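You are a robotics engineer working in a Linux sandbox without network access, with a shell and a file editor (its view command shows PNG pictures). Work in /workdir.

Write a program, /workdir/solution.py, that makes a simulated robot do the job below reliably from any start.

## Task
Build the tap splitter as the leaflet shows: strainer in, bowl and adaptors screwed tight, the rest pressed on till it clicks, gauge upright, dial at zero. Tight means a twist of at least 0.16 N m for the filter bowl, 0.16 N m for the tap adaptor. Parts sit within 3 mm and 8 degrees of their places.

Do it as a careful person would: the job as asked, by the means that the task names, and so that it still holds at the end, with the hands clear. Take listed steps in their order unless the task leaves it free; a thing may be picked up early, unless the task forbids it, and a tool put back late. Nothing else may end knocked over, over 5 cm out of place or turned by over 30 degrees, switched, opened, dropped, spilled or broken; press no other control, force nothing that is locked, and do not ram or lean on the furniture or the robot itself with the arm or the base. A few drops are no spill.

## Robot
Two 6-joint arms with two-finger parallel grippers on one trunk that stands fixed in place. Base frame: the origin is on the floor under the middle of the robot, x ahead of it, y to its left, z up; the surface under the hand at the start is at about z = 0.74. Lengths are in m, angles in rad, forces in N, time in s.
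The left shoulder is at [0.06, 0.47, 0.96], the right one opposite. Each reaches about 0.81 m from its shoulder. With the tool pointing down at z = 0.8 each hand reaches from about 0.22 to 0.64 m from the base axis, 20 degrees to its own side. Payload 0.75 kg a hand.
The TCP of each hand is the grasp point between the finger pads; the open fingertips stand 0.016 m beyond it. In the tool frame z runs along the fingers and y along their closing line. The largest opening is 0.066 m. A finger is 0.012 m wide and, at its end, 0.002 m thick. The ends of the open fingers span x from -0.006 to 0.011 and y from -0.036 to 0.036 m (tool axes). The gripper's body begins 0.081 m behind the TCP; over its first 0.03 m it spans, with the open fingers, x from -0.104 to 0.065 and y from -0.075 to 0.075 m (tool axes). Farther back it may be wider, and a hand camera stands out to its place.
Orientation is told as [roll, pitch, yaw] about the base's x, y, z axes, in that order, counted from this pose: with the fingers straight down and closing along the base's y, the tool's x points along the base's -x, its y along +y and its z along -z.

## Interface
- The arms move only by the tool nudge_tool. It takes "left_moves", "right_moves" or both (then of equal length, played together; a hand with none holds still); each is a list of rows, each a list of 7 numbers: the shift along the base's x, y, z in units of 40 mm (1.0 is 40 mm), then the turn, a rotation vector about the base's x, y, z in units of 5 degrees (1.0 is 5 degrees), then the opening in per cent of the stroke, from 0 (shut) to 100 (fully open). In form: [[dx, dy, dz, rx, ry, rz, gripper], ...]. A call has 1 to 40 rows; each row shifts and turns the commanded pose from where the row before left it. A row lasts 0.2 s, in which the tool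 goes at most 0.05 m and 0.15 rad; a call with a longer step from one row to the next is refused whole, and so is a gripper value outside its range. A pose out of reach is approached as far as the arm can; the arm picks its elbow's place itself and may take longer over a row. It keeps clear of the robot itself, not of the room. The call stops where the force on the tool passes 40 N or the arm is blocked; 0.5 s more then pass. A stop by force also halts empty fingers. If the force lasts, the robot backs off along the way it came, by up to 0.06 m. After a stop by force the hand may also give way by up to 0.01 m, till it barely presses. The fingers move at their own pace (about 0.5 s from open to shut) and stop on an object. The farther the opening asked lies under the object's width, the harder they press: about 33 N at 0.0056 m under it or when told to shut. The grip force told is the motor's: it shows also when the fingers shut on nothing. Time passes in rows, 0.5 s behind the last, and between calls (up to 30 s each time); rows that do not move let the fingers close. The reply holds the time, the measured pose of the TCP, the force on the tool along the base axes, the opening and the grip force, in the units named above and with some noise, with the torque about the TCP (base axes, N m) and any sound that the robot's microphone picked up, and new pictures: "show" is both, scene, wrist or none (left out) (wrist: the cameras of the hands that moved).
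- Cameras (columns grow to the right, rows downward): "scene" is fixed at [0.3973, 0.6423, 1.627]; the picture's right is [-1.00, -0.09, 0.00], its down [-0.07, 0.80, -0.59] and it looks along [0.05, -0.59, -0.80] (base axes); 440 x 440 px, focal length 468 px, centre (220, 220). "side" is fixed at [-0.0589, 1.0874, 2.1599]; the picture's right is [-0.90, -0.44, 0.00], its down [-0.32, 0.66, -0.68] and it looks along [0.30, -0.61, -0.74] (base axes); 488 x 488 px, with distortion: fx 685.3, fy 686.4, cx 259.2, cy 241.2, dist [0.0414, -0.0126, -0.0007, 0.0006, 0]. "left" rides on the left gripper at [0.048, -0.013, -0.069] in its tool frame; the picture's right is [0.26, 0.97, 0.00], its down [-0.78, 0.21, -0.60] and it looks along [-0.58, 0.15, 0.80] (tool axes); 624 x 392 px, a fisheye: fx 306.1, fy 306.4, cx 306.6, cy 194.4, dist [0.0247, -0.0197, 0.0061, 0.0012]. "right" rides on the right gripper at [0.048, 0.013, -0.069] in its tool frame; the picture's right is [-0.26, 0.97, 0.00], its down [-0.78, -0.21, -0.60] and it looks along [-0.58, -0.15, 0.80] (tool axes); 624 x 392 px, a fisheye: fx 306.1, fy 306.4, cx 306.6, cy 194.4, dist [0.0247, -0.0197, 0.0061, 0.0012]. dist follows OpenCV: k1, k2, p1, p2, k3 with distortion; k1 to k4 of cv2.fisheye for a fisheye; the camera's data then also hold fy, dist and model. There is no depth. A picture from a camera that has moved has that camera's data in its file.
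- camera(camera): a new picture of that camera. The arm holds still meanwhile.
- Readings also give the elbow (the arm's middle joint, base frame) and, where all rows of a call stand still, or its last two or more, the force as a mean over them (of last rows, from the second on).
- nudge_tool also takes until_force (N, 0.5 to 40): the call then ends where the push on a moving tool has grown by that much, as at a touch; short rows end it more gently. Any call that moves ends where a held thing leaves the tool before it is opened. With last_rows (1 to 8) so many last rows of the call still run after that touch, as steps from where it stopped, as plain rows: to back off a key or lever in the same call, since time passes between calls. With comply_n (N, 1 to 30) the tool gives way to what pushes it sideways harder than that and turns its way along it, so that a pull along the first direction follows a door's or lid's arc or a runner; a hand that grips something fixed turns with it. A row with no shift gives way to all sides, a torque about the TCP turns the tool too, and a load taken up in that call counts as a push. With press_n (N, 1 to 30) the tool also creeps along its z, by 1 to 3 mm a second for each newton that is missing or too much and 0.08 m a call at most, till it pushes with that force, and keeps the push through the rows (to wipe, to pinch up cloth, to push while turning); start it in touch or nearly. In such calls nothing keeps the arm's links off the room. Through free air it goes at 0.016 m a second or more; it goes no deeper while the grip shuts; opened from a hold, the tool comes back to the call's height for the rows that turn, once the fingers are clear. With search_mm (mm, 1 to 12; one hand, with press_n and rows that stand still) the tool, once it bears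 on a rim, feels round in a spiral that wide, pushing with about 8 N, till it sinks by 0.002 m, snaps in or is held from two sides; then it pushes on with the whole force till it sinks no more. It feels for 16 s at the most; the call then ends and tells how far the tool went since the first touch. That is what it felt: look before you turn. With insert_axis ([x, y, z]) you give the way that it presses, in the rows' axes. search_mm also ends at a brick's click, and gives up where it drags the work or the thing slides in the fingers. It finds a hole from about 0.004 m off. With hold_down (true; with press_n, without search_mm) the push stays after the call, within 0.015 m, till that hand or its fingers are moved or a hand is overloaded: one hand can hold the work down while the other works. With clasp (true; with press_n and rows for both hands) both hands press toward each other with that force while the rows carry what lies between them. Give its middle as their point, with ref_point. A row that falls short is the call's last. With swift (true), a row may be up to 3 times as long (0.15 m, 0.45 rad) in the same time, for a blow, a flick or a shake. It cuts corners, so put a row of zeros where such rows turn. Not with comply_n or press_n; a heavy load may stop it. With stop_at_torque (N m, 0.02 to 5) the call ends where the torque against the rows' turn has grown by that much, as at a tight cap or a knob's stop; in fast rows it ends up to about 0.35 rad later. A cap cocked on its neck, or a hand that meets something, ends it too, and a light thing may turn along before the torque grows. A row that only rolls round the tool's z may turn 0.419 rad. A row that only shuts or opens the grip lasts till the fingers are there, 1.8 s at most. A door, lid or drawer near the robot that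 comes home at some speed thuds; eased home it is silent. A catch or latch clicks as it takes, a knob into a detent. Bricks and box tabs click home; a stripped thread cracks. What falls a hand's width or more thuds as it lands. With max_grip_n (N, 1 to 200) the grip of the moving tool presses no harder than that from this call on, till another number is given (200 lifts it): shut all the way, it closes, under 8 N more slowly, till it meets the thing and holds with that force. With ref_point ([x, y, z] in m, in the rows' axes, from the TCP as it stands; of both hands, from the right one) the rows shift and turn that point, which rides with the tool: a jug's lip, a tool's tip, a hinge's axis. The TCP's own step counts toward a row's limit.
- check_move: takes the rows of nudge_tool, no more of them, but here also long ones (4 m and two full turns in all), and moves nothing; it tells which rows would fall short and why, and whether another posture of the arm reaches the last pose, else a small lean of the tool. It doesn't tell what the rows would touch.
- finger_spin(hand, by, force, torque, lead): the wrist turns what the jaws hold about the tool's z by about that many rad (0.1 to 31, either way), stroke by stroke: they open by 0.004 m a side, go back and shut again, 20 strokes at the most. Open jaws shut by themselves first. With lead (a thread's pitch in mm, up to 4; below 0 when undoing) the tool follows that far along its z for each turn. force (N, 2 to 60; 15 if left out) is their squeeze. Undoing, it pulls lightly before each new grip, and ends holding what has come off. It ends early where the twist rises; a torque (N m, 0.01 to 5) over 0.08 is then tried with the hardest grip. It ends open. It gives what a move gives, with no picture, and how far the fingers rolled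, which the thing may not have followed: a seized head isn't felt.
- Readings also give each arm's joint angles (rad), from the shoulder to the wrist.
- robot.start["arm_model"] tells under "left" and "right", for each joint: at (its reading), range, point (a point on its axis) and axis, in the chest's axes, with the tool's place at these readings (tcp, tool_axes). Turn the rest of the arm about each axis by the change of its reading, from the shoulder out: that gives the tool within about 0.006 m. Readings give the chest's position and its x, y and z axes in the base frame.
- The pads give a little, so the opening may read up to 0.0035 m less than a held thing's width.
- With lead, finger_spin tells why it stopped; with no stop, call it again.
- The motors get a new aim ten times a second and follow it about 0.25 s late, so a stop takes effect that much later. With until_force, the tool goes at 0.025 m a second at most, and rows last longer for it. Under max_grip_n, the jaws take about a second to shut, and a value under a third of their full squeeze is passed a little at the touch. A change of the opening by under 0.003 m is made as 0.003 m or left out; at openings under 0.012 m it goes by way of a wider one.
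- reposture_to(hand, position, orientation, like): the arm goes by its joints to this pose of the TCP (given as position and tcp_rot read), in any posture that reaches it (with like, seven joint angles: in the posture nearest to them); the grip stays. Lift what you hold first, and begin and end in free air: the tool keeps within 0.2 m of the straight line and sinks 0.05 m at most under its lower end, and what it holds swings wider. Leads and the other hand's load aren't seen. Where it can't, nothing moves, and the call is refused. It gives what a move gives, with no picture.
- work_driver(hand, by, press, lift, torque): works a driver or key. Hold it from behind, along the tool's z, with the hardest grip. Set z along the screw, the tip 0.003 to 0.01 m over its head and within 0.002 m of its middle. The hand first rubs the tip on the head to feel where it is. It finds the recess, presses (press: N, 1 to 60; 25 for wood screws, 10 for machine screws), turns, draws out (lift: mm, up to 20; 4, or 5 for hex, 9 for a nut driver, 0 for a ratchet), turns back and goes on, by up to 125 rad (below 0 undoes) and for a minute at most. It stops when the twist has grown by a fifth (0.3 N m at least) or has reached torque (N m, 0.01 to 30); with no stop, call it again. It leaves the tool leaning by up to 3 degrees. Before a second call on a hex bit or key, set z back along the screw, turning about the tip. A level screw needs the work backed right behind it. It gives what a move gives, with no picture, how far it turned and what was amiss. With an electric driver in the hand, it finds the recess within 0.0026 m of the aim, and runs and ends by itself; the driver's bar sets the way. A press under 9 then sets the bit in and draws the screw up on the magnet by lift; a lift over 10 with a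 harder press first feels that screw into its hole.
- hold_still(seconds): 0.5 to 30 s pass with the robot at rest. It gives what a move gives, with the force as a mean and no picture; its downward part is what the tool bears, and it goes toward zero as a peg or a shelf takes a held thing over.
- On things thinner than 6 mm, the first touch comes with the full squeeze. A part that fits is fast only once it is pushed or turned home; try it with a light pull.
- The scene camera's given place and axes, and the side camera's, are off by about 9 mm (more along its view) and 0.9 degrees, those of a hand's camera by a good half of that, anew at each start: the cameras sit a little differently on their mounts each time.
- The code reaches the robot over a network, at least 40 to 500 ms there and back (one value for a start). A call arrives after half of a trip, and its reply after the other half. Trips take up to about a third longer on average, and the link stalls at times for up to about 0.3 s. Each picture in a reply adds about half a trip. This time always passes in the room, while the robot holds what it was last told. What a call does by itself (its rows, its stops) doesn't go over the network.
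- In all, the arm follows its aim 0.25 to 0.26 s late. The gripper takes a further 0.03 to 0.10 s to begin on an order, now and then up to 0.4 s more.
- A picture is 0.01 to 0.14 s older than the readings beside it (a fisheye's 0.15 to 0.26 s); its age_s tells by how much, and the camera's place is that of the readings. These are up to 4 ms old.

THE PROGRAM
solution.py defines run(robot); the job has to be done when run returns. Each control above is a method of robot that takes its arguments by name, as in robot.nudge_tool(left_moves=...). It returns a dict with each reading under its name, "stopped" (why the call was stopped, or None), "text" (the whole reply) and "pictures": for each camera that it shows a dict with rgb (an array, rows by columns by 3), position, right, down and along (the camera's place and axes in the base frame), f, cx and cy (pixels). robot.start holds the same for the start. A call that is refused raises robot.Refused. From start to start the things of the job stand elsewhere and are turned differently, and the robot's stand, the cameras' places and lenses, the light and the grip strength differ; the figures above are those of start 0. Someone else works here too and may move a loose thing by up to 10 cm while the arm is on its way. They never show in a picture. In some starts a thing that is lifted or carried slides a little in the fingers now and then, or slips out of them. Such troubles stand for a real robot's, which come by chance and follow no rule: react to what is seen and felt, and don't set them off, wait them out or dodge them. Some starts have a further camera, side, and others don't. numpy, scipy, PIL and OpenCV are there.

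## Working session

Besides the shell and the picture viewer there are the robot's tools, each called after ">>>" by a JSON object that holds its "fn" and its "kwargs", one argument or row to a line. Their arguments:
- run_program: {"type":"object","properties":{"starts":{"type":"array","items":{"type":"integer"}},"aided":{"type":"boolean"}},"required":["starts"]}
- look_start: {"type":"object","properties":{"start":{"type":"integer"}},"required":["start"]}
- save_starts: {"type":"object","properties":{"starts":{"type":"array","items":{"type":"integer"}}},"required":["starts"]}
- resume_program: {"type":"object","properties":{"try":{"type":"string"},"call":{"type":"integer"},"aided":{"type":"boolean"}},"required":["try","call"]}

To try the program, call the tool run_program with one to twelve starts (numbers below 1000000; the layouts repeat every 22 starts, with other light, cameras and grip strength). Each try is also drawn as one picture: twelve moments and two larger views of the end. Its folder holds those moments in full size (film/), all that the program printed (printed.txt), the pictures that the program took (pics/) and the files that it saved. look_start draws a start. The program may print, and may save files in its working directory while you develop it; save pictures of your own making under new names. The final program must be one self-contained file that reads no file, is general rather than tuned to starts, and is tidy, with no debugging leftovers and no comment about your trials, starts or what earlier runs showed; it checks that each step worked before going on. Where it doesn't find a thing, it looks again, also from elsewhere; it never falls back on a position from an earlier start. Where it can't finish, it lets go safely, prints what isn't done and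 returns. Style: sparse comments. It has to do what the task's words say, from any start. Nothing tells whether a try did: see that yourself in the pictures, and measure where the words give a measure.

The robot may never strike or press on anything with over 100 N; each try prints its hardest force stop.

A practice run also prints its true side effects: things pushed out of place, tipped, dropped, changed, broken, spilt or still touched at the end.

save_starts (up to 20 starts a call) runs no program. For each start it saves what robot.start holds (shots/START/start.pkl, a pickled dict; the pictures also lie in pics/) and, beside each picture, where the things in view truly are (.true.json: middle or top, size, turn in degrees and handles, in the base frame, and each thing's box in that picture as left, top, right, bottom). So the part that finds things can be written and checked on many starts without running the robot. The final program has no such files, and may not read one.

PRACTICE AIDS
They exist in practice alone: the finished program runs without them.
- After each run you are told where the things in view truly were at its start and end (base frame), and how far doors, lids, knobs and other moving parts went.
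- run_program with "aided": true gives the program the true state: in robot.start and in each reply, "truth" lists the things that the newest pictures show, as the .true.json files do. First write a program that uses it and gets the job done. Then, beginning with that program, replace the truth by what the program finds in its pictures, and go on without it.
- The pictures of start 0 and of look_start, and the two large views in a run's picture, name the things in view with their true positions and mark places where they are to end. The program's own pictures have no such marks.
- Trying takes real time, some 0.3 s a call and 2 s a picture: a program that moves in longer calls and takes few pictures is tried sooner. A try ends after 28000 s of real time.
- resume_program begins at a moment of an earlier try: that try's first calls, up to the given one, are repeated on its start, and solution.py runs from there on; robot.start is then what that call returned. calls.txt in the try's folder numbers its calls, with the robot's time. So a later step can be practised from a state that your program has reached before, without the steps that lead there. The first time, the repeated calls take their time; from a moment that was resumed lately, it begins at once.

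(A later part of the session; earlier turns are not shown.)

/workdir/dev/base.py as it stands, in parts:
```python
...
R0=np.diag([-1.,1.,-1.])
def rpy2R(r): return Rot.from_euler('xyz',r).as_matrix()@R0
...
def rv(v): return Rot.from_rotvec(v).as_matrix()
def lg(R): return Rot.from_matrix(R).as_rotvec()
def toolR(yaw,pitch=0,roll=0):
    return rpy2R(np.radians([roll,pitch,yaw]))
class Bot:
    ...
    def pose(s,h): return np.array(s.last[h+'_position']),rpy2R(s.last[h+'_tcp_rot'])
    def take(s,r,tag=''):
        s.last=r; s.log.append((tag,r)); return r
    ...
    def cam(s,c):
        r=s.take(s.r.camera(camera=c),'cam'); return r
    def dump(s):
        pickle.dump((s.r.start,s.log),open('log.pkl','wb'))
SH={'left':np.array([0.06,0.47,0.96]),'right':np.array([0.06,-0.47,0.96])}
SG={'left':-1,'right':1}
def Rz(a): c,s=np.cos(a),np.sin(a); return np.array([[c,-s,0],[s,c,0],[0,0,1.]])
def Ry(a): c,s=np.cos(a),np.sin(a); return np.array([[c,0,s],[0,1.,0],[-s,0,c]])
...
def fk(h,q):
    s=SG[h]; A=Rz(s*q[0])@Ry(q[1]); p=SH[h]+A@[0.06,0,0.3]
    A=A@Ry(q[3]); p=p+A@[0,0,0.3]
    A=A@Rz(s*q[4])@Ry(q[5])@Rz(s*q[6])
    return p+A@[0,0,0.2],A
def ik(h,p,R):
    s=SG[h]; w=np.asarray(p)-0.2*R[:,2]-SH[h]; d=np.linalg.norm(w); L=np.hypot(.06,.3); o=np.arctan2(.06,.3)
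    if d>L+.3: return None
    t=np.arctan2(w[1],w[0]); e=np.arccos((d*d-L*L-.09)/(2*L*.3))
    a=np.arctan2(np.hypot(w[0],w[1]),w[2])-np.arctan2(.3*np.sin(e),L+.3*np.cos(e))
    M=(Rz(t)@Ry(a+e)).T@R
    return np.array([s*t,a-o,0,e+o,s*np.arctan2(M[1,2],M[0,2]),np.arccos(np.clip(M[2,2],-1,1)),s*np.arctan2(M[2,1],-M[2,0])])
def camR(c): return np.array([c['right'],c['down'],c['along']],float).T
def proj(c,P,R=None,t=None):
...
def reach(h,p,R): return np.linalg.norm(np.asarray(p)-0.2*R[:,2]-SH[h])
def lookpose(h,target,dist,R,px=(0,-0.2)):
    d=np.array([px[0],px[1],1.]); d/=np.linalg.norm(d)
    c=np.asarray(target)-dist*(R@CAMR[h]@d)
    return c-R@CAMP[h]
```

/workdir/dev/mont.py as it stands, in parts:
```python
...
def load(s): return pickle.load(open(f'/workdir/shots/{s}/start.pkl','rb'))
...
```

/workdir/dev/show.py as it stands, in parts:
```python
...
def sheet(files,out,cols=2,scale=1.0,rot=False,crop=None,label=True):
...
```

```bash
cd /workdir; cat > dev/kin1.py <<'E'
import sys; sys.path.insert(0,'/workdir/dev')
from base import *
from scipy.optimize import least_squares
V,fing,X=pickle.load(open('/workdir/dev/sfm.pkl','rb'))
def chain(h,q):
    s=SG[h]; P=[];Ax=[]; A=np.eye(3); p=SH[h].copy()
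    P.append(p);Ax.append(s*A[:,2]); A=Rz(s*q[0])
    P.append(p);Ax.append(A[:,1]); A=A@Ry(q[1]); p=p+A@[.06,0,.3]
    P.append(p);Ax.append(A[:,1]); A=A@Ry(q[3]); p=p+A@[0,0,.3]
    P.append(p);Ax.append(s*A[:,2]); A=A@Rz(s*q[4])
    P.append(p);Ax.append(A[:,1]); A=A@Ry(q[5])
    P.append(p);Ax.append(s*A[:,2]); A=A@Rz(s*q[6])
    return np.array(P),np.array(Ax),p+A@[0,0,.2],A
def grav(P,Ax,p,A):
    ms=[(1,0.8,(P[1]+P[2])/2),(2,0.6,(P[2]+P[3])/2),(4,0.25,P[4]+A[:,2]*.04),(5,0.6,p+A@[-.01,0,-.1])]
    return np.array([sum(m*Ax[j]@np.cross(c-P[j],[0,0,-9.81]) for k,m,c in ms if k>=j) for j in range(6)])
for c in V:
    h=c['hand']; r=c['r']; q=ik(h,r[h+'_position'],rpy2R(r[h+'_tcp_rot']))
    if q is None: q=np.array(r[h+'_joint angles'])
    c['ch']=chain(h,q); c['g']=grav(*c['ch']); c['q']=q
def res(x,mode,raw=False):
    G=rv(x[:3]); out=[]
    for c in V:
        o=7+(0 if c['hand']=='left' else 30); y=x[o:o+30]
        P,Ax,p,A=c['ch']; dq=y[:6].copy()
        if mode>=1: dq+=y[12:18]*c['g']
        if mode>=2: dq+=y[18:24]*np.tanh(c['g']/0.03)
        if mode>=3: dq+=y[24:30]*(c['q'][[0,1,3,4,5,6]]-[.7,.7,.7,0,1.5,0])
        w=dq@Ax; t=c['t0']+(dq[:,None]*np.cross(Ax,c['t0']-P)).sum(0)+A@y[6:9]
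        R=rv(w)@c['R0']@rv(y[9:12])
        ts=(1+x[6])*G@(c['t']-[.5,0,.8])+[.5,0,.8]+x[3:6]
        out.append(np.r_[(ts-t)*1e3,np.degrees(lg(G@c['R']@R.T))*4])
    out=np.array(out)
    if raw: return out
    return np.r_[out.ravel(),x[7:]/0.05*0.5]
np.set_printoptions(precision=2,suppress=True,linewidth=150)
for mode in range(4):
    s=least_squares(res,np.zeros(67),args=(mode,),loss='soft_l1'); x=s.x; o=res(x,mode,True)
    print('mode',mode,'rms',np.sqrt((o**2).mean(0))/[1,1,1,4,4,4],'G',np.degrees(x[:3]),x[3:6]*1e3,x[6]*100)
    for k in (7,37):
        y=x[k:k+30]; print('  off',np.degrees(y[:6]),'cam',y[6:9]*1e3,np.degrees(y[9:12]),'\n     comp',np.degrees(y[12:18]),'play',np.degrees(y[18:24]),'scale',np.degrees(y[24:]))
    if mode==2: o2=o
for c,r in zip(V,o2): print(c['name'],r/[1,1,1,4,4,4],c['g'][1:])
E
time python3 dev/kin1.py | head -50
```

```text
mode 0 rms [0.32 0.25 0.32 0.05 0.04 0.05] G [ 0.08 -2.06 -0.22] [9.04 8.6  3.5 ] -0.645605829108898
  off [-0.57 -0.15 -0.21  0.17 -0.73 -1.68] cam [2.92 7.19 1.61] [-0.   -0.41  0.53] 
     comp [ 0.  0.  0.  0. -0.  0.] play [-0. -0.  0.  0.  0.  0.] scale [ 0.  0. -0.  0.  0. -0.]
  off [ 1.39  0.44 -1.06 -2.51 -2.34 -1.48] cam [-1.7   1.46  3.3 ] [-0.44 -1.27  2.19] 
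     comp [0. 0. 0. 0. 0. 0.] play [0. 0. 0. 0. 0. 0.] scale [0. 0. 0. 0. 0. 0.]
mode 1 rms [0.31 0.24 0.31 0.04 0.04 0.04] G [ 0.09 -2.06 -0.21] [9.27 8.77 3.68] -0.5942731082232989
  off [-0.59 -0.33  0.45  0.17 -0.71 -1.62] cam [2.99 7.31 1.43] [ 0.   -0.45  0.61] 
     comp [ 0.    0.02 -0.21 -0.15  0.06 -0.26] play [-0. -0.  0.  0. -0.  0.] scale [-0.  0.  0. -0. -0. -0.]
  off [ 1.38  0.48 -0.61 -2.51 -2.27 -1.69] cam [-1.75  1.63  3.28] [-0.46 -1.38  2.35] 
     comp [ 0.   -0.   -0.16  0.29 -0.1   1.49] play [0. 0. 0. 0. 0. 0.] scale [0. 0. 0. 0. 0. 0.]
mode 2 rms [0.31 0.24 0.31 0.04 0.04 0.04] G [ 0.08 -2.06 -0.21] [9.29 8.8  3.69] -0.5906955354866344
  off [-0.59 -0.16  0.22  0.17 -0.72 -1.63] cam [3.   7.29 1.41] [ 0.01 -0.44  0.59] 
     comp [ 0.    0.02 -0.2  -0.12  0.07  0.08] play [-0.   -0.16  0.22 -0.01 -0.   -0.02] scale [ 0. -0. -0. -0. -0.  0.]
  off [ 1.38  0.24 -0.31 -2.51 -2.26 -1.68] cam [-1.74  1.61  3.27] [-0.46 -1.37  2.34] 
     comp [-0.   -0.   -0.16  0.45 -0.04  0.34] play [ 0.    0.24 -0.31 -0.02 -0.01  0.07] scale [0. 0. 0. 0. 0. 0.]
mode 3 rms [0.28 0.23 0.3  0.04 0.04 0.04] G [ 0.08 -2.08 -0.22] [9.88 8.64 2.92] -0.47972056906947275
  off [-0.63 -0.24 -0.31  0.17 -0.65 -1.54] cam [3.03 7.49 1.7 ] [-0.   -0.52  0.71] 
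     comp [ 0.    0.06  0.03 -0.07  0.32  0.05] play [ 0.   -0.24 -0.31 -0.01 -0.02 -0.05] scale [0.05 0.09 0.35 0.03 0.27 0.01]
  off [ 1.33  0.28 -0.43 -2.53 -2.22 -2.02] cam [-1.81  1.83  3.52] [-0.48 -1.55  2.58] 
     comp [-0.   -0.   -0.13  1.09  0.4   0.13] play [ 0.    0.28 -0.43 -0.03 -0.01 -0.04] scale [0.05 0.09 0.15 0.35 0.27 0.03]
026_left [ 0.57  0.08  0.25 -0.08  0.11 -0.07] [ 7.84  3.24  0.01 -0.06  0.  ]
029_left [ 0.24  0.16  0.44 -0.03  0.07  0.01] [ 7.75  3.3  -0.07 -0.03  0.  ]
033_left [ 0.12 -0.29  0.07  0.03 -0.01 -0.02] [ 6.47  3.19  0.09  0.2  -0.02]
036_left [ 0.07 -0.16  0.3   0.01 -0.01 -0.01] [ 8.43  3.43 -0.05  0.04  0.  ]
040_left [-0.04 -0.31  0.13  0.   -0.04  0.01] [ 7.3   3.23 -0.09  0.15  0.  ]
043_left [-0.24 -0.17  0.07 -0.01 -0.07 -0.01] [ 6.22  3.1  -0.02  0.28 -0.01]
046_left [ 0.15 -0.16  0.01  0.02 -0.01  0.01] [ 7.15  3.17  0.22  0.   -0.02]
050_left [-0.41  0.17  0.31 -0.02  0.02  0.03] [ 6.34  3.13  0.08  0.22 -0.01]
053_left [ 0.03  0.27 -0.07  0.02  0.02  0.01] [ 7.63  3.36 -0.03  0.05  0.  ]
057_left [ 0.04 -0.13 -0.1   0.02 -0.01  0.02] [ 6.99  3.22  0.03  0.03 -0.  ]
060_left [-0.23  0.04  0.04  0.02  0.01  0.05] [6.4  3.21 0.02 0.18 0.  ]
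063_left [-0.2  -0.04 -0.11 -0.    0.02  0.  ] [ 6.84  3.17  0.22  0.03 -0.01]
067_left [-0.51  0.02 -0.22 -0.02 -0.01  0.02] [ 7.61  3.32 -0.02  0.12  0.01]
070_left [-0.13  0.02  0.09  0.02 -0.    0.04] [ 7.7   3.39 -0.13  0.05  0.01]
074_left [ 0.01 -0.35 -0.27  0.06 -0.02  0.02] [ 7.66  3.37 -0.18  0.02  0.02]
077_left [-0.01  0.24 -0.11 -0.01  0.02 -0.01] [ 7.77  3.43 -0.21  0.07  0.02]
080_left [-0.16  0.03 -0.08 -0.02  0.04  0.02] [ 6.27  3.01 -0.29 -0.05  0.03]
084_left [ 0.25  0.01 -0.33 -0.01 -0.01 -0.02] [8.5  3.5  0.02 0.13 0.01]
087_left [ 0.24  0.13 -0.13 -0.   -0.   -0.02] [8.18 3.41 0.17 0.06 0.  ]
091_left [ 0.27 -0.03  0.16 -0.01  0.02  0.01] [ 8.22  3.28  0.39 -0.05 -0.  ]
095_left [-0.1   0.   -0.34 -0.09 -0.06 -0.01] [ 7.76  3.16 -0.36 -0.1   0.01]
098_left [-0.11 -0.02 -0.02  0.02  0.01  0.02] [ 8.29  3.38  0.19 -0.   -0.  ]
102_left [ 0.02  0.21 -0.12 -0.03  0.01  0.02] [ 7.39  3.34 -0.    0.1   0.01]
105_left [ 0.29 -0.22  0.13 -0.01  0.03  0.  ] [8.66 3.48 0.27 0.09 0.01]
109_left [ 0.04 -0.11 -0.03  0.03  0.    0.  ] [8.23 3.33 0.06 0.02 0.  ]
112_left [-0.18 -0.06  0.03 -0.01 -0.05 -0.02] [ 8.29  3.45 -0.01  0.1   0.01]
138_right [-0.18  0.16  0.28  0.03 -0.01 -0.06] [ 7.64  3.43 -0.04  0.19 -0.02]
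141_right [-0.42 -0.53  0.75 -0.02 -0.08  0.05] [ 5.84  3.01 -0.07  0.2  -0.02]
145_right [ 0.03 -0.1  -0.12 -0.   -0.02  0.09] [ 6.69  3.27 -0.07  0.04  0.  ]
148_right [ 0.16 -0.07 -0.08 -0.02 -0.02  0.06] [ 6.59  3.18 -0.09  0.    0.  ]
real	0m14.366s
user	0m18.570s
sys	0m0.105s
```

```bash
cd /workdir; cat >> dev/kin1.py <<'E'
s=least_squares(res,np.zeros(67),args=(0,),loss='soft_l1'); x=s.x; G=rv(x[:3])
for c in V:
    c['t']=(1+x[6])*G@(c['t']-[.5,0,.8])+[.5,0,.8]+x[3:6]; c['R']=G@c['R']
X=(1+x[6])*(X-[.5,0,.8])@G.T+[.5,0,.8]+x[3:6]
pickle.dump((V,fing,X),open('/workdir/dev/sfm2.pkl','wb'))
E
sed -i 's/^for mode in range(4):/for mode in [2]:/' dev/kin1.py; python3 dev/kin1.py >/dev/null
cat > dev/t2.py <<'E'
import sys; sys.path.insert(0,'/workdir/dev')
from base import *
V,fing,X=pickle.load(open('/workdir/dev/sfm2.pkl','rb'))
m=(X[:,0]>.4)&(X[:,0]<.48)&(X[:,1]>.05)&(X[:,1]<.21); print('text z',np.percentile(X[m,2],[10,25,50,75,90]))
m=(X[:,0]>.5)&(X[:,0]<.6)&(X[:,1]>.02)&(X[:,1]<.12); print('timer z',np.percentile(X[m,2],[10,25,50,75,90]))
def ortho(z,x0=.38,x1=.62,y0=-.21,y1=.25,res=0.0004):
    xs=np.arange(x1,x0,-res); ys=np.arange(y1,y0,-res)
    P=np.stack(np.broadcast_arrays(xs[:,None],ys[None],z),-1); S=[]
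    for c in V:
        uv=proj(c,P,c['R'],c['t']).astype(np.float32); im=cv2.remap(c['rgb'],uv[...,0],uv[...,1],cv2.INTER_LINEAR).astype(np.float16)
        d=P-c['t']; n=np.linalg.norm(d,axis=-1)
        im[(im.max(-1)<45)|(n>0.25)|(-d[...,2]/n<0.6)]=np.nan; S.append(im)
    return np.nan_to_num(np.nanmedian(np.array(S,np.float32),0)).astype(np.uint8)
import warnings; warnings.simplefilter('ignore')
im=np.vstack([ortho(0.750),ortho(0.7935)])
cv2.imwrite('/workdir/view/v.png',im[:,:,::-1])
def crop(name,P,fov=0.085,n=380):
    c=[c for c in V if c['name'].startswith(name)][0]
    z=np.array(P)-c['t']; d=np.linalg.norm(z); z/=d; x=np.cross(z,[0,0,1]); x/=np.linalg.norm(x); y=np.cross(z,x)
    g=np.linspace(-fov/2,fov/2,n); Q=np.array(P)+g[None,:,None]*x+g[:,None,None]*y
    uv=proj(c,Q,c['R'],c['t']).astype(np.float32); im=cv2.remap(c['rgb'],uv[...,0],uv[...,1],cv2.INTER_CUBIC)
    return (255*(im/255.)**0.7).astype(np.uint8)[:,:,::-1]
from show import sheet
sheet([crop('026',[.545,.16,.78]),crop('109',[.545,.16,.78]),crop('091',[.545,.16,.78]),crop('109',[.55,.07,.79]),crop('040',[.435,-.01,.78]),crop('211',[.47,-.15,.78]),crop('138',[.5,-.15,.78]),crop('155',[.55,-.14,.78]),crop('204',[.435,-.15,.78]),crop('105',[.46,-.01,.78]),crop('141',[.53,-.16,.78]),crop('050',[.55,.2,.77])],'/workdir/view/v2.png',4)
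E
python3 dev/t2.py
```

```text
text z [0.75673056 0.75689037 0.75702558 0.75720035 0.75738247]
timer z [0.79216268 0.79688649 0.79746992 0.79813114 0.80279881]
```

View /workdir/view/v.png

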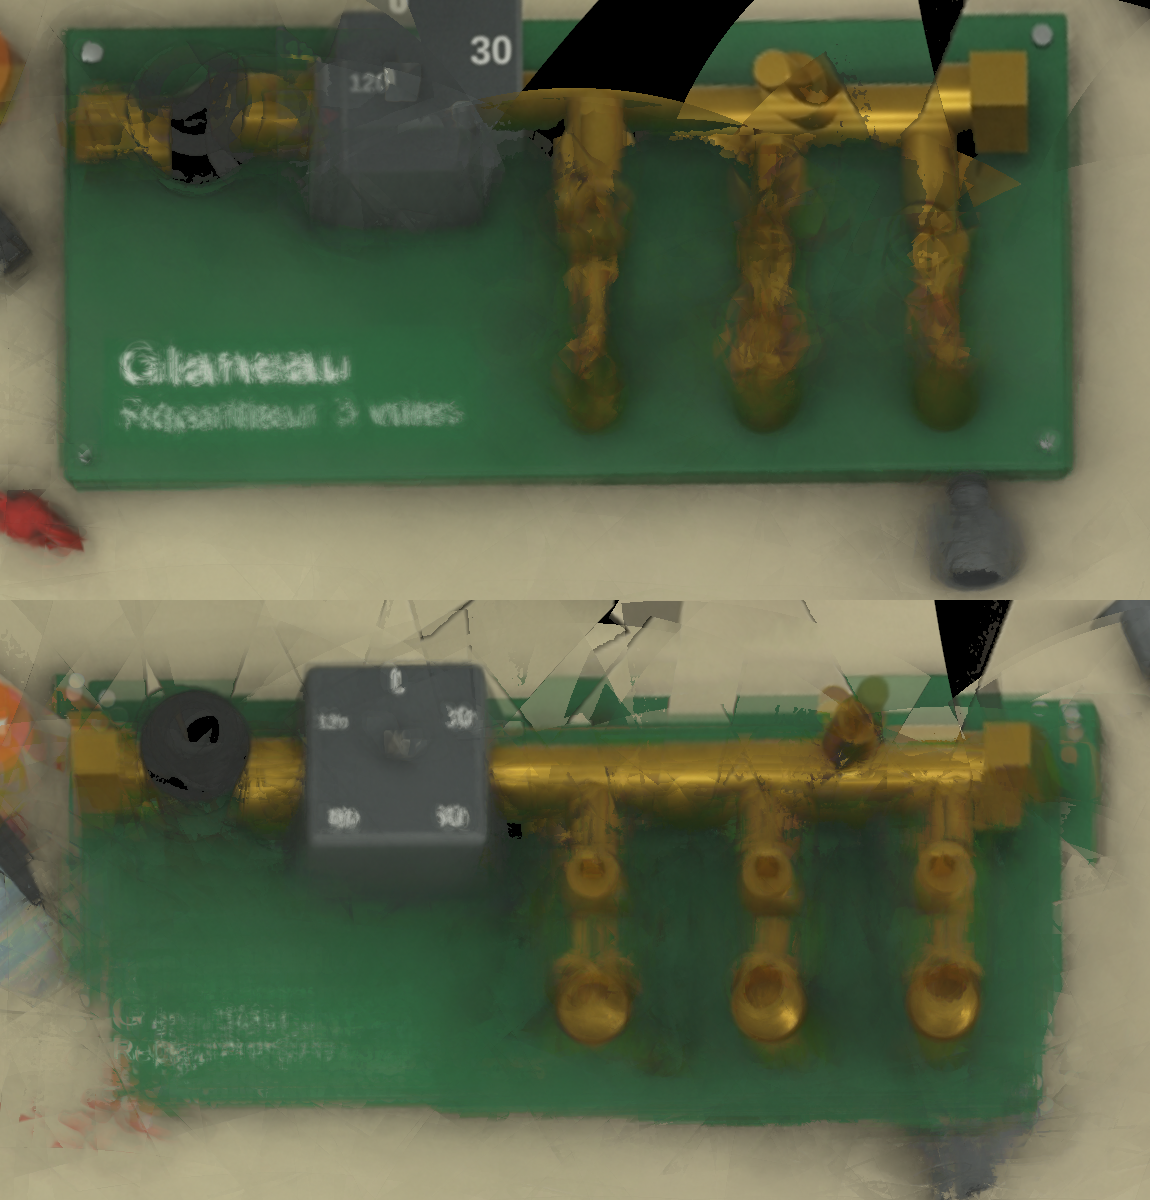

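View /workdir/view/v2.png

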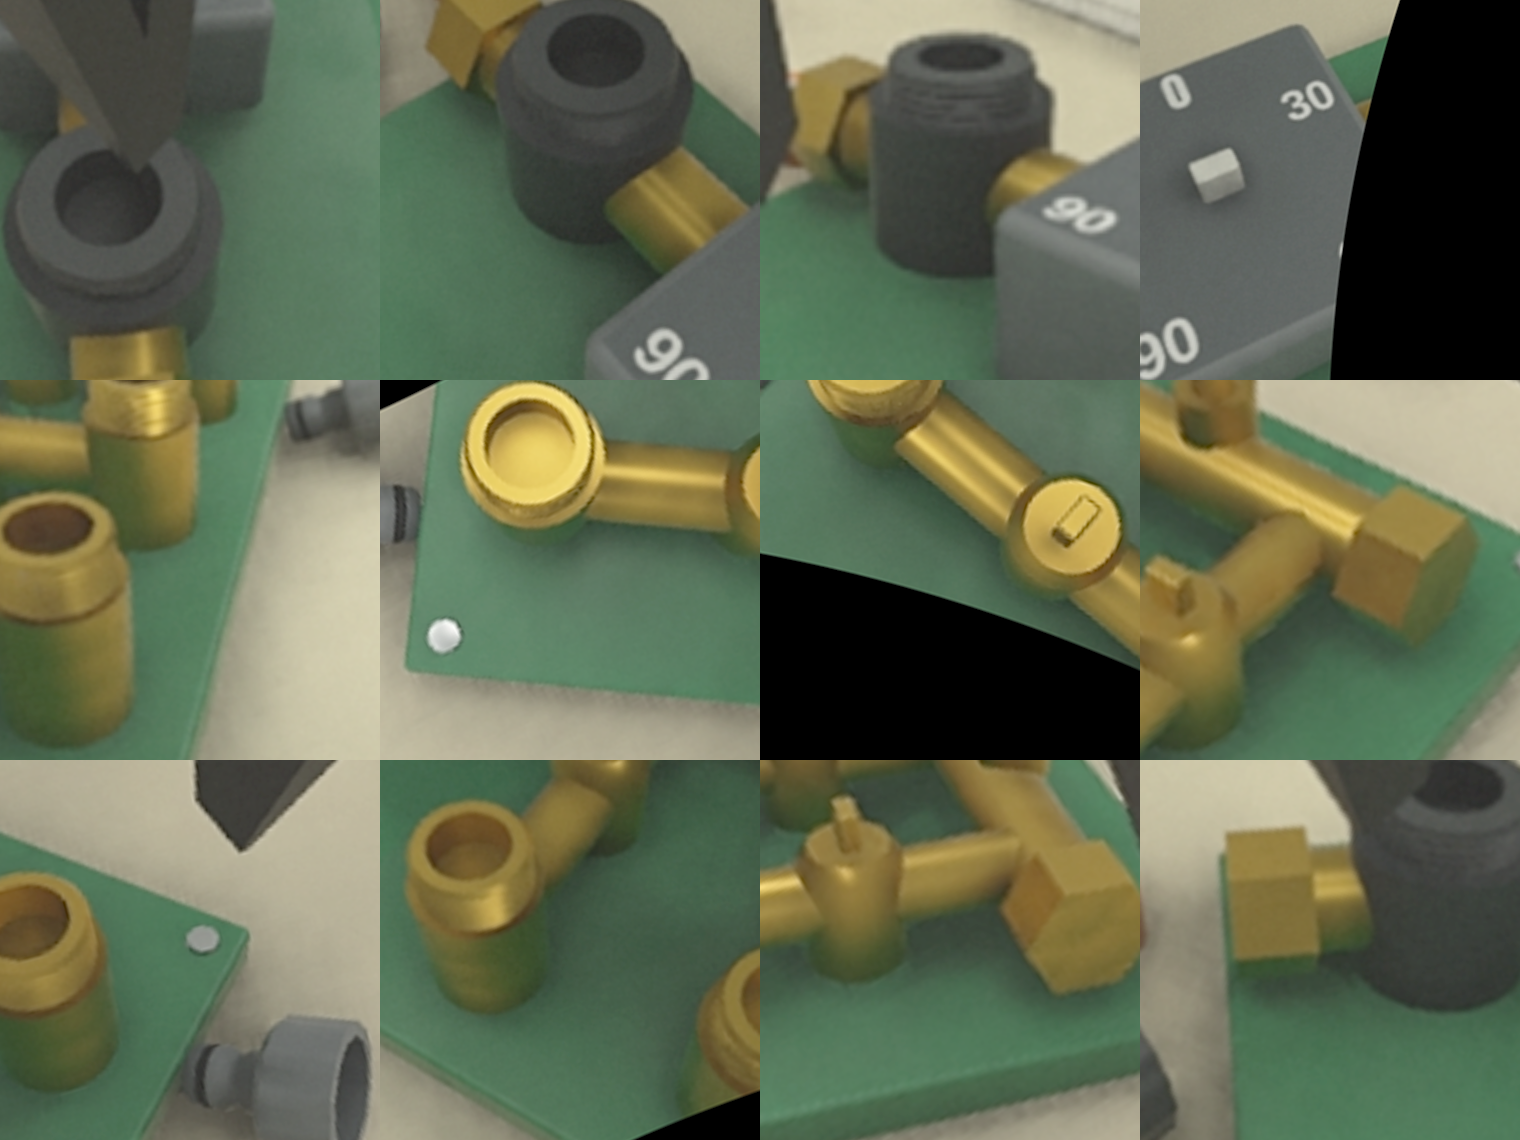

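```bash
cd /workdir; python3 - <<'E'
s=open('dev/base.py').read()
s+='''
def leanR(yaw,lean=0,az=0):
    a=np.radians(az); return rv(np.radians(lean)*np.array([np.sin(a),-np.cos(a),0]))@toolR(yaw)
HULL=np.array([[0,.036,.016],[0,-.036,.016],[-.11,.075,-.08],[-.11,-.075,-.08],[.07,.075,-.08],[.07,-.075,-.08],[-.13,0,-.11]])
def split(R):
    z=R[:,2]; ax=np.cross([0,0,-1.],z); n=np.linalg.norm(ax)
    l=ax/max(n,1e-9)*np.arctan2(n,-z[2]); M=rv(-l)@R@R0
    return l,np.arctan2(M[1,0],M[0,0])
def path(h,p0,Ra,p1,Rb,step=0.035,rstep=0.13):
    la,ya=split(Ra); lb,yb=split(Rb)
    def unwrap(y,p):
        t=np.arctan2(p[1]-SH[h][1],p[0]-SH[h][0]); return t+(y-t+np.pi)%(2*np.pi)-np.pi
    ya=unwrap(ya,p0); yb=unwrap(yb,p1)
    n=max(1,int(np.ceil(max(np.linalg.norm(p1-p0)/step,(np.linalg.norm(la-lb)+abs(ya-yb))/rstep))))
    out=[]
    for s in np.arange(1,n+1)/n:
        R=rv(la+s*(lb-la))@Rz(ya+s*(yb-ya))@R0; p=p0+s*(p1-p0)
        w=p-0.2*R[:,2]-SH[h]; d=np.linalg.norm(w)
        if d>0.6: p=p-w*(1-0.6/d)
        out.append((p,R))
    return out
def go(s,h,p,R,grip=None,rest=0,**kw):
    p0,Ra=s.cmd[h]; rows=[]
    if grip is not None: s.grip[h]=grip
    for q,Q in path(h,p0,Ra,np.array(p,float),R):
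        rows.append(list((q-p0)/0.04)+list(np.degrees(lg(Q@Ra.T))/5)+[s.grip[h]]); p0,Ra=q,Q
    rows+=[[0]*6+[s.grip[h]]]*rest
    while rows:
        r=s.take(s.r.nudge_tool(**{h+'_moves':rows[:40]},**kw),'go'); rows=rows[40:]
        if 'reach' in r['text']: print('REACH',r['text'][-300:])
    s.cmd[h]=(p0,Ra); q,Q=s.pose(h)
    print(h,'go',np.round(p0,4),'err mm',np.round((q-p0)*1e3,1),'deg',np.round(np.degrees(lg(Q@Ra.T)),1),'F',r[h+'_contact_force'],'t',r['time_s'],r['stopped'])
    return r
Bot.go=go
'''
open('dev/base.py','w').write(s)
E
cat > dev/e4.py <<'E'
def run(robot):
    b=Bot(robot); rng=np.random.default_rng(1)
    A=np.array([0.744,0.31,0.74]); B=np.array([0.66,-0.112,0.74]); u=(B-A)/np.linalg.norm(B-A)
    back=np.array([-u[1],u[0],0]); up=back*np.sin(0.35)+np.array([0,0,np.cos(0.35)]); n=np.cross(u,up)
    T={}
    for t in robot.start['truth']: T[t['name']+str(t['centre'][0])]=t
    try:
        # mutual views
        R=leanR(90,58,90); b.go('right',lookpose('right',[0.33,0.1,0.98],0.2,R,(0,-0.15)),R,rest=3)
        for yaw in (0,-45,-90,-135,-180,45,90):
            b.go('left',[0.33,0.1,0.94],toolR(yaw),rest=3); b.cam('right')
        b.go('left',[0.33,0.1,0.94],toolR(0),grip=0,rest=5); b.cam('right')
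        b.go('left',[0.33,0.4,0.98],toolR(0),grip=100)
        b.go('right',[0.3,-0.4,1.0],toolR(0))
        names=['mesh strainer0.278','filter bowl0.509','valve handle0.469','timer dial0.586','pressure gauge0.583','tap adaptor0.412','spray nozzle0.388','hose connector0.544','sprinkler head0.6']
        for nm in names:
            t=T[nm]; c=np.array(t['centre']); h='left' if c[1]>0 else 'right'; s=-SG[h]
            poses=[]; base=np.degrees(np.arctan2(c[1]-SH[h][1],c[0]-SH[h][0]))
            for yaw,ln in ((-150,25),(-90,40),(-40,-30),(0,40),(50,0),(90,40),(150,25)):
              for k in range(200):
                y=base+yaw+rng.normal()*k/8; R=leanR(y,ln+rng.normal()*k/8,y+rng.normal()*k/8)
                p=lookpose(h,c,0.125+k*0.0003,R,(0,-0.1)); pts=p+HULL@R.T; q=ik(h,p,R)
                if reach(h,p,R)>0.595 or ((pts-A)@n).min()<0.03 or pts[:,2].min()<0.80 or abs(q[6])>2.8 or not 0.4<q[5]<2.1: continue
                if any(x[1]<0.25 and x[1]>-0.21 and x[2]<0.83 and x[0]>.37 for x in pts): continue
                poses.append((p,R)); break
            print(nm,len(poses))
            for p,R in poses:
                b.go(h,b.cmd[h][0]*.5+p*.5+[0,0,.05],R); b.go(h,p,R,rest=3); b.cam(h); b.log[-1][1]['target']=nm
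            b.go(h,[0.36,0.4*s,0.95],toolR(0))
    finally:
        b.dump()
E
cat dev/base.py dev/e4.py > solution.py
```

```text
(no output)
```

>>> {"fn": "run_program", "kwargs": {
  "starts": [0],
  "aided": true
}}

```text
start 0: the program ran to its end; ended at 348 s after 202 calls; force stops 0; side effects: none; picture: runs/007_start0/film.png
truly, at the start (base frame, m): mesh strainer middle [0.278, 0.171, 0.765], turned -138.0 degrees; filter bowl middle [0.509, 0.266, 0.762], turned 129.0 degrees; tap adaptor middle [0.399, -0.141, 0.754], turned 8.0 degrees; tap adaptor middle [0.619, -0.219, 0.754], turned -152.0 degrees; tap adaptor middle [0.412, -0.459, 0.754], turned -61.0 degrees; valve handle middle [0.65, 0.376, 0.75], turned -132.0 degrees; valve handle middle [0.407, 0.236, 0.75], turned -118.0 degrees; valve handle middle [0.469, 0.337, 0.75], turned -176.0 degrees; timer dial middle [0.586, 0.262, 0.749], turned -3.0 degrees; pressure gauge middle [0.583, 0.342, 0.755], turned -9.0 degrees; hose connector middle [0.544, -0.466, 0.754], turned 16.0 degrees; sprinkler head middle [0.6, -0.343, 0.764], turned -8.0 degrees; spray nozzle middle [0.388, -0.311, 0.754], turned 97.0 degrees
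truly, at the end (base frame, m): mesh strainer middle [0.278, 0.171, 0.765], turned -138.0 degrees; filter bowl middle [0.509, 0.266, 0.762], turned 129.0 degrees; tap adaptor middle [0.399, -0.141, 0.754], turned 8.0 degrees; tap adaptor middle [0.619, -0.219, 0.754], turned -152.0 degrees; tap adaptor middle [0.412, -0.459, 0.754], turned -61.0 degrees; valve handle middle [0.65, 0.376, 0.75], turned -132.0 degrees; valve handle middle [0.407, 0.236, 0.75], turned -118.0 degrees; valve handle middle [0.469, 0.337, 0.75], turned -176.0 degrees; timer dial middle [0.586, 0.262, 0.749], turned -3.0 degrees; pressure gauge middle [0.583, 0.342, 0.755], turned -9.0 degrees; hose connector middle [0.544, -0.466, 0.754], turned 16.0 degrees; sprinkler head middle [0.6, -0.343, 0.764], turned -8.0 degrees; spray nozzle middle [0.388, -0.311, 0.754], turned 97.0 degrees
.8 None
right go [ 0.5414 -0.4338  0.8831] err mm [-4.3 -3.8 -0.5] deg [-0.2 -0.3 -0.3] F [-8.8, -2.6, -0.7] t 302.6 None
right go [ 0.5294 -0.4038  0.8199] err mm [-2.  -2.4  4.3] deg [-0.3 -0.7 -0. ] F [3.1, 0.0, 3.8] t 304.3 None
right go [ 0.5115 -0.4239  0.8691] err mm [ -3.9  -2.8 -10.8] deg [ 0.2  1.3 -0.1] F [12.7, 2.5, -2.1] t 307.1 None
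right go [ 0.4936 -0.444   0.8183] err mm [-0.5 -1.7  6.4] deg [ 0.6 -0.7 -0.1] F [1.8, 1.6, 4.1] t 308.6 None
right go [ 0.4907 -0.4426  0.8715] err mm [ -7.8  -4.3 -12. ] deg [ 0.8  1.6 -0.5] F [-1.2, -1.4, -6.4] t 309.8 None
right go [ 0.4879 -0.4412  0.8247] err mm [-1.  -4.2  5.7] deg [ 0.8 -0.4 -0.1] F [2.5, -0.7, 6.3] t 311.4 None
right go [ 0.4921 -0.458   0.8739] err mm [ -7.   -2.  -14.4] deg [0.9 2.3 0.2] F [-1.5, 0.4, -7.1] t 313.4 None
right go [ 0.4963 -0.4747  0.823 ] err mm [-0.8 -1.6  4.2] deg [0.9 0.1 0.4] F [3.7, 0.7, 4.7] t 315.0 None
right go [ 0.5109 -0.4866  0.8722] err mm [-4.  -1.1  0.1] deg [ 1.1  1.2 -0.3] F [-12.5, 0.8, -0.4] t 317.3 None
right go [ 0.5254 -0.4985  0.8215] err mm [-5.7 -2.1  0.3] deg [ 1.2  2.  -0.1] F [-10.9, 1.5, 2.2] t 318.9 None
right go [ 0.5322 -0.4853  0.8793] err mm [ -3.4  -3.7 -13. ] deg [ 0.2  3.3 -1.3] F [13.3, 0.9, -3.5] t 322.0 None
right go [ 0.5389 -0.4721  0.8371] err mm [-1.8 -2.8  3.3] deg [-0.1  1.6 -0.8] F [1.7, -0.9, 4.1] t 323.6 None
right go [ 0.36 -0.4   0.95] err mm [ 2.8 -3.6 -3. ] deg [ 0.4  0.5 -0. ] F [9.5, 1.0, -0.4] t 328.7 None
sprinkler head0.6 4
right go [ 0.4483 -0.3735  0.944 ] err mm [-6.7 -2.8 -0.2] deg [0.5 0.9 0.1] F [-9.1, -0.3, -1.0] t 330.0 None
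right go [ 0.5367 -0.3469  0.838 ] err mm [-5.6 -5.1 -0.7] deg [ 0.4  0.9 -0.2] F [-10.7, -3.0, 2.6] t 332.2 None
right go [ 0.5414 -0.3338  0.8802] err mm [ -6.5  -5.4 -19.3] deg [-0.2  2.1 -0. ] F [-0.9, -0.2, -7.5] t 333.9 None
right go [ 0.5461 -0.3206  0.8223] err mm [-2.6 -5.6 -1.7] deg [ 0.2  0.3 -0.2] F [-7.4, -3.2, 4.1] t 335.6 None
right go [ 0.5542 -0.3255  0.8837] err mm [-2.7 -4.  -3.7] deg [ 1.1  1.2 -0.7] F [-13.3, -6.9, 0.6] t 339.5 None
right go [ 0.5624 -0.3304  0.8452] err mm [-2.9 -1.9 -1.9] deg [ 0.9  1.3 -0.2] F [-8.3, -4.2, 2.9] t 341.1 None
right go [ 0.5537 -0.3597  0.8867] err mm [ -2.9  -2.7 -17.3] deg [0.1 2.8 0.5] F [14.8, 2.9, -2.7] t 343.4 None
right go [ 0.545  -0.389   0.8283] err mm [ 0.1 -1.7  1. ] deg [0.8 0.9 0.6] F [3.3, 1.6, 4.0] t 345.0 None
right go [ 0.36 -0.4   0.95] err mm [ 2.9 -3.6 -4.8] deg [ 0.9  0.4 -0. ] F [10.4, 0.8, 0.4] t 348.1 None
```

```bash
cd /workdir; grep -c REACH runs/007*/printed.txt; python3 - <<'E'
import sys; sys.path.insert(0,'dev')
from show import *
fs=sorted(glob.glob('runs/007*/pics/*.png'))[4:]
print(len(fs))
sheet(fs[:8],'view/v.png',3,1.0,True,(60,0,560,392))
E
```

```text
0
66
```

View /workdir/view/v.png

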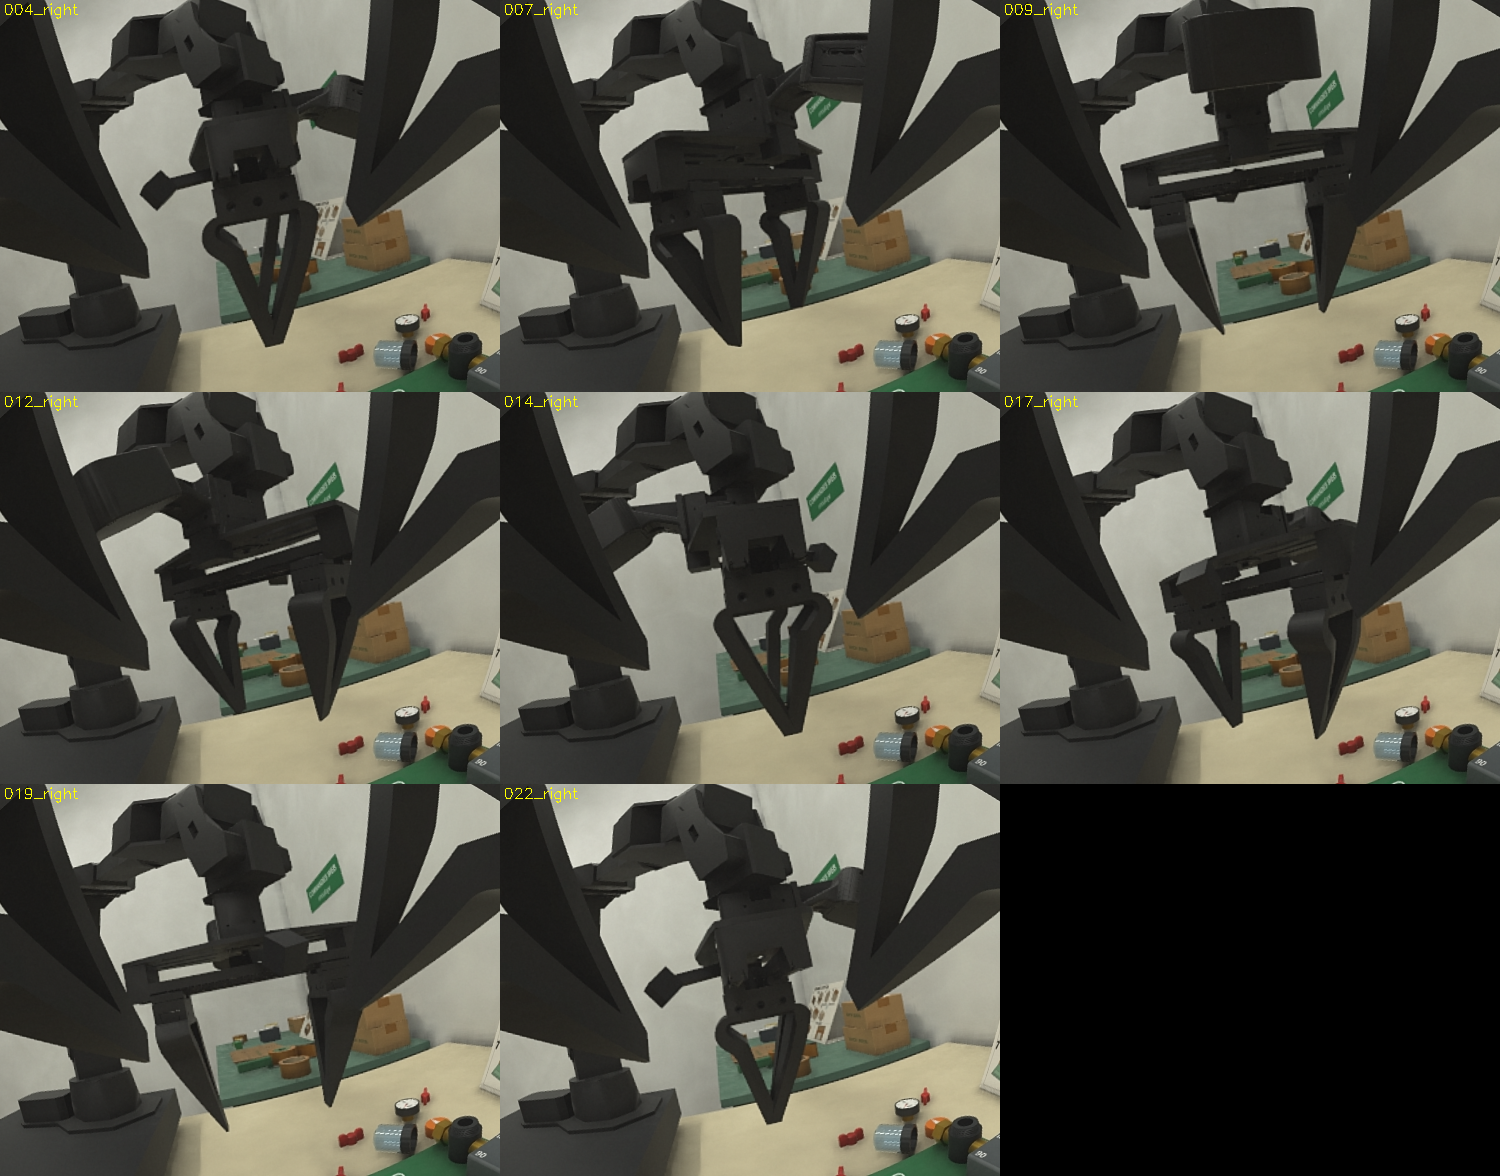

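```bash
cd /workdir; cat >> dev/kin1.py <<'E'
pickle.dump(x,open('/workdir/dev/cal0.pkl','wb'))
E
python3 dev/kin1.py > /dev/null
cat > dev/d7.py <<'E'
import sys; sys.path.insert(0,'/workdir/dev')
from base import *
import glob,os
x=pickle.load(open('/workdir/dev/cal0.pkl','rb'))
def calib(h,r):
    y=x[7+(0 if h=='left' else 30):]; P=np.array(r[h+'_position']); Q=rpy2R(r[h+'_tcp_rot'])
    q=ik(h,P,Q); q=np.array(r[h+'_joint angles']) if q is None else q
    p0,R0_=fk(h,q); q2=q.copy(); q2[[0,1,3,4,5,6]]+=y[:6]; p,R=fk(h,q2)
    return p+(P-p0),R@R0_.T@Q,y[6:9],y[9:12],P,Q
def views(run):
    d=glob.glob(f'/workdir/runs/{run}*')[0]
    st,log=pickle.load(open(d+'/log.pkl','rb')); V=[]
    for t,r in log:
        if t=='go': last=r
        else:
            for h,c in r['pictures'].items():
                c=dict(c); c['hand']=h; c['r']=last; c['target']=r.get('target'); p,R,dt,dr,P,Q=calib(h,last)
                c['t']=p+R@(Q.T@(c['position']-P)+dt); c['R']=R@Q.T@Rot.from_matrix(camR(c)).as_matrix()@rv(dr); c['tool']=(p,R); V.append(c)
    names=sorted(os.path.basename(f)[:-4] for f in glob.glob(d+'/pics/*.png') if '000_' not in f)
    for c,n in zip(V,names): c['name']=n
    return st,V
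def crop(c,P,fov=0.085,n=380,up=(0,0,1),gam=0.7):
    z=np.array(P)-c['t']; d=np.linalg.norm(z); z/=d; x=np.cross(z,up); x/=np.linalg.norm(x); y=np.cross(z,x)
    g=np.linspace(-fov/2,fov/2,n); Q=np.array(P)+g[None,:,None]*x+g[:,None,None]*y
    uv=proj(c,Q,c['R'],c['t']).astype(np.float32); im=cv2.remap(c['rgb'],uv[...,0],uv[...,1],cv2.INTER_CUBIC)
    return (255*(im/255.)**gam).astype(np.uint8)[:,:,::-1].copy()
if __name__=='__main__':
    from show import sheet
    st,V=views('007'); T={t['name']+str(t['centre'][0]):t for t in st['truth']}
    rows={}
    for c in V:
        if c['target']:
            t=T[c['target']]; rows.setdefault(c['target'],[]).append(crop(c,np.array(t['centre'])+[0,0,.003],max(t['size'])*1.3,250))
    ims=[]
    for k,l in rows.items(): ims+=l+[l[0]*0]*(7-len(l))
    sheet(ims[:35],'/workdir/view/v.png',7); sheet(ims[35:],'/workdir/view/v2.png',7)
E
python3 dev/d7.py
```

```text
(no output)
```

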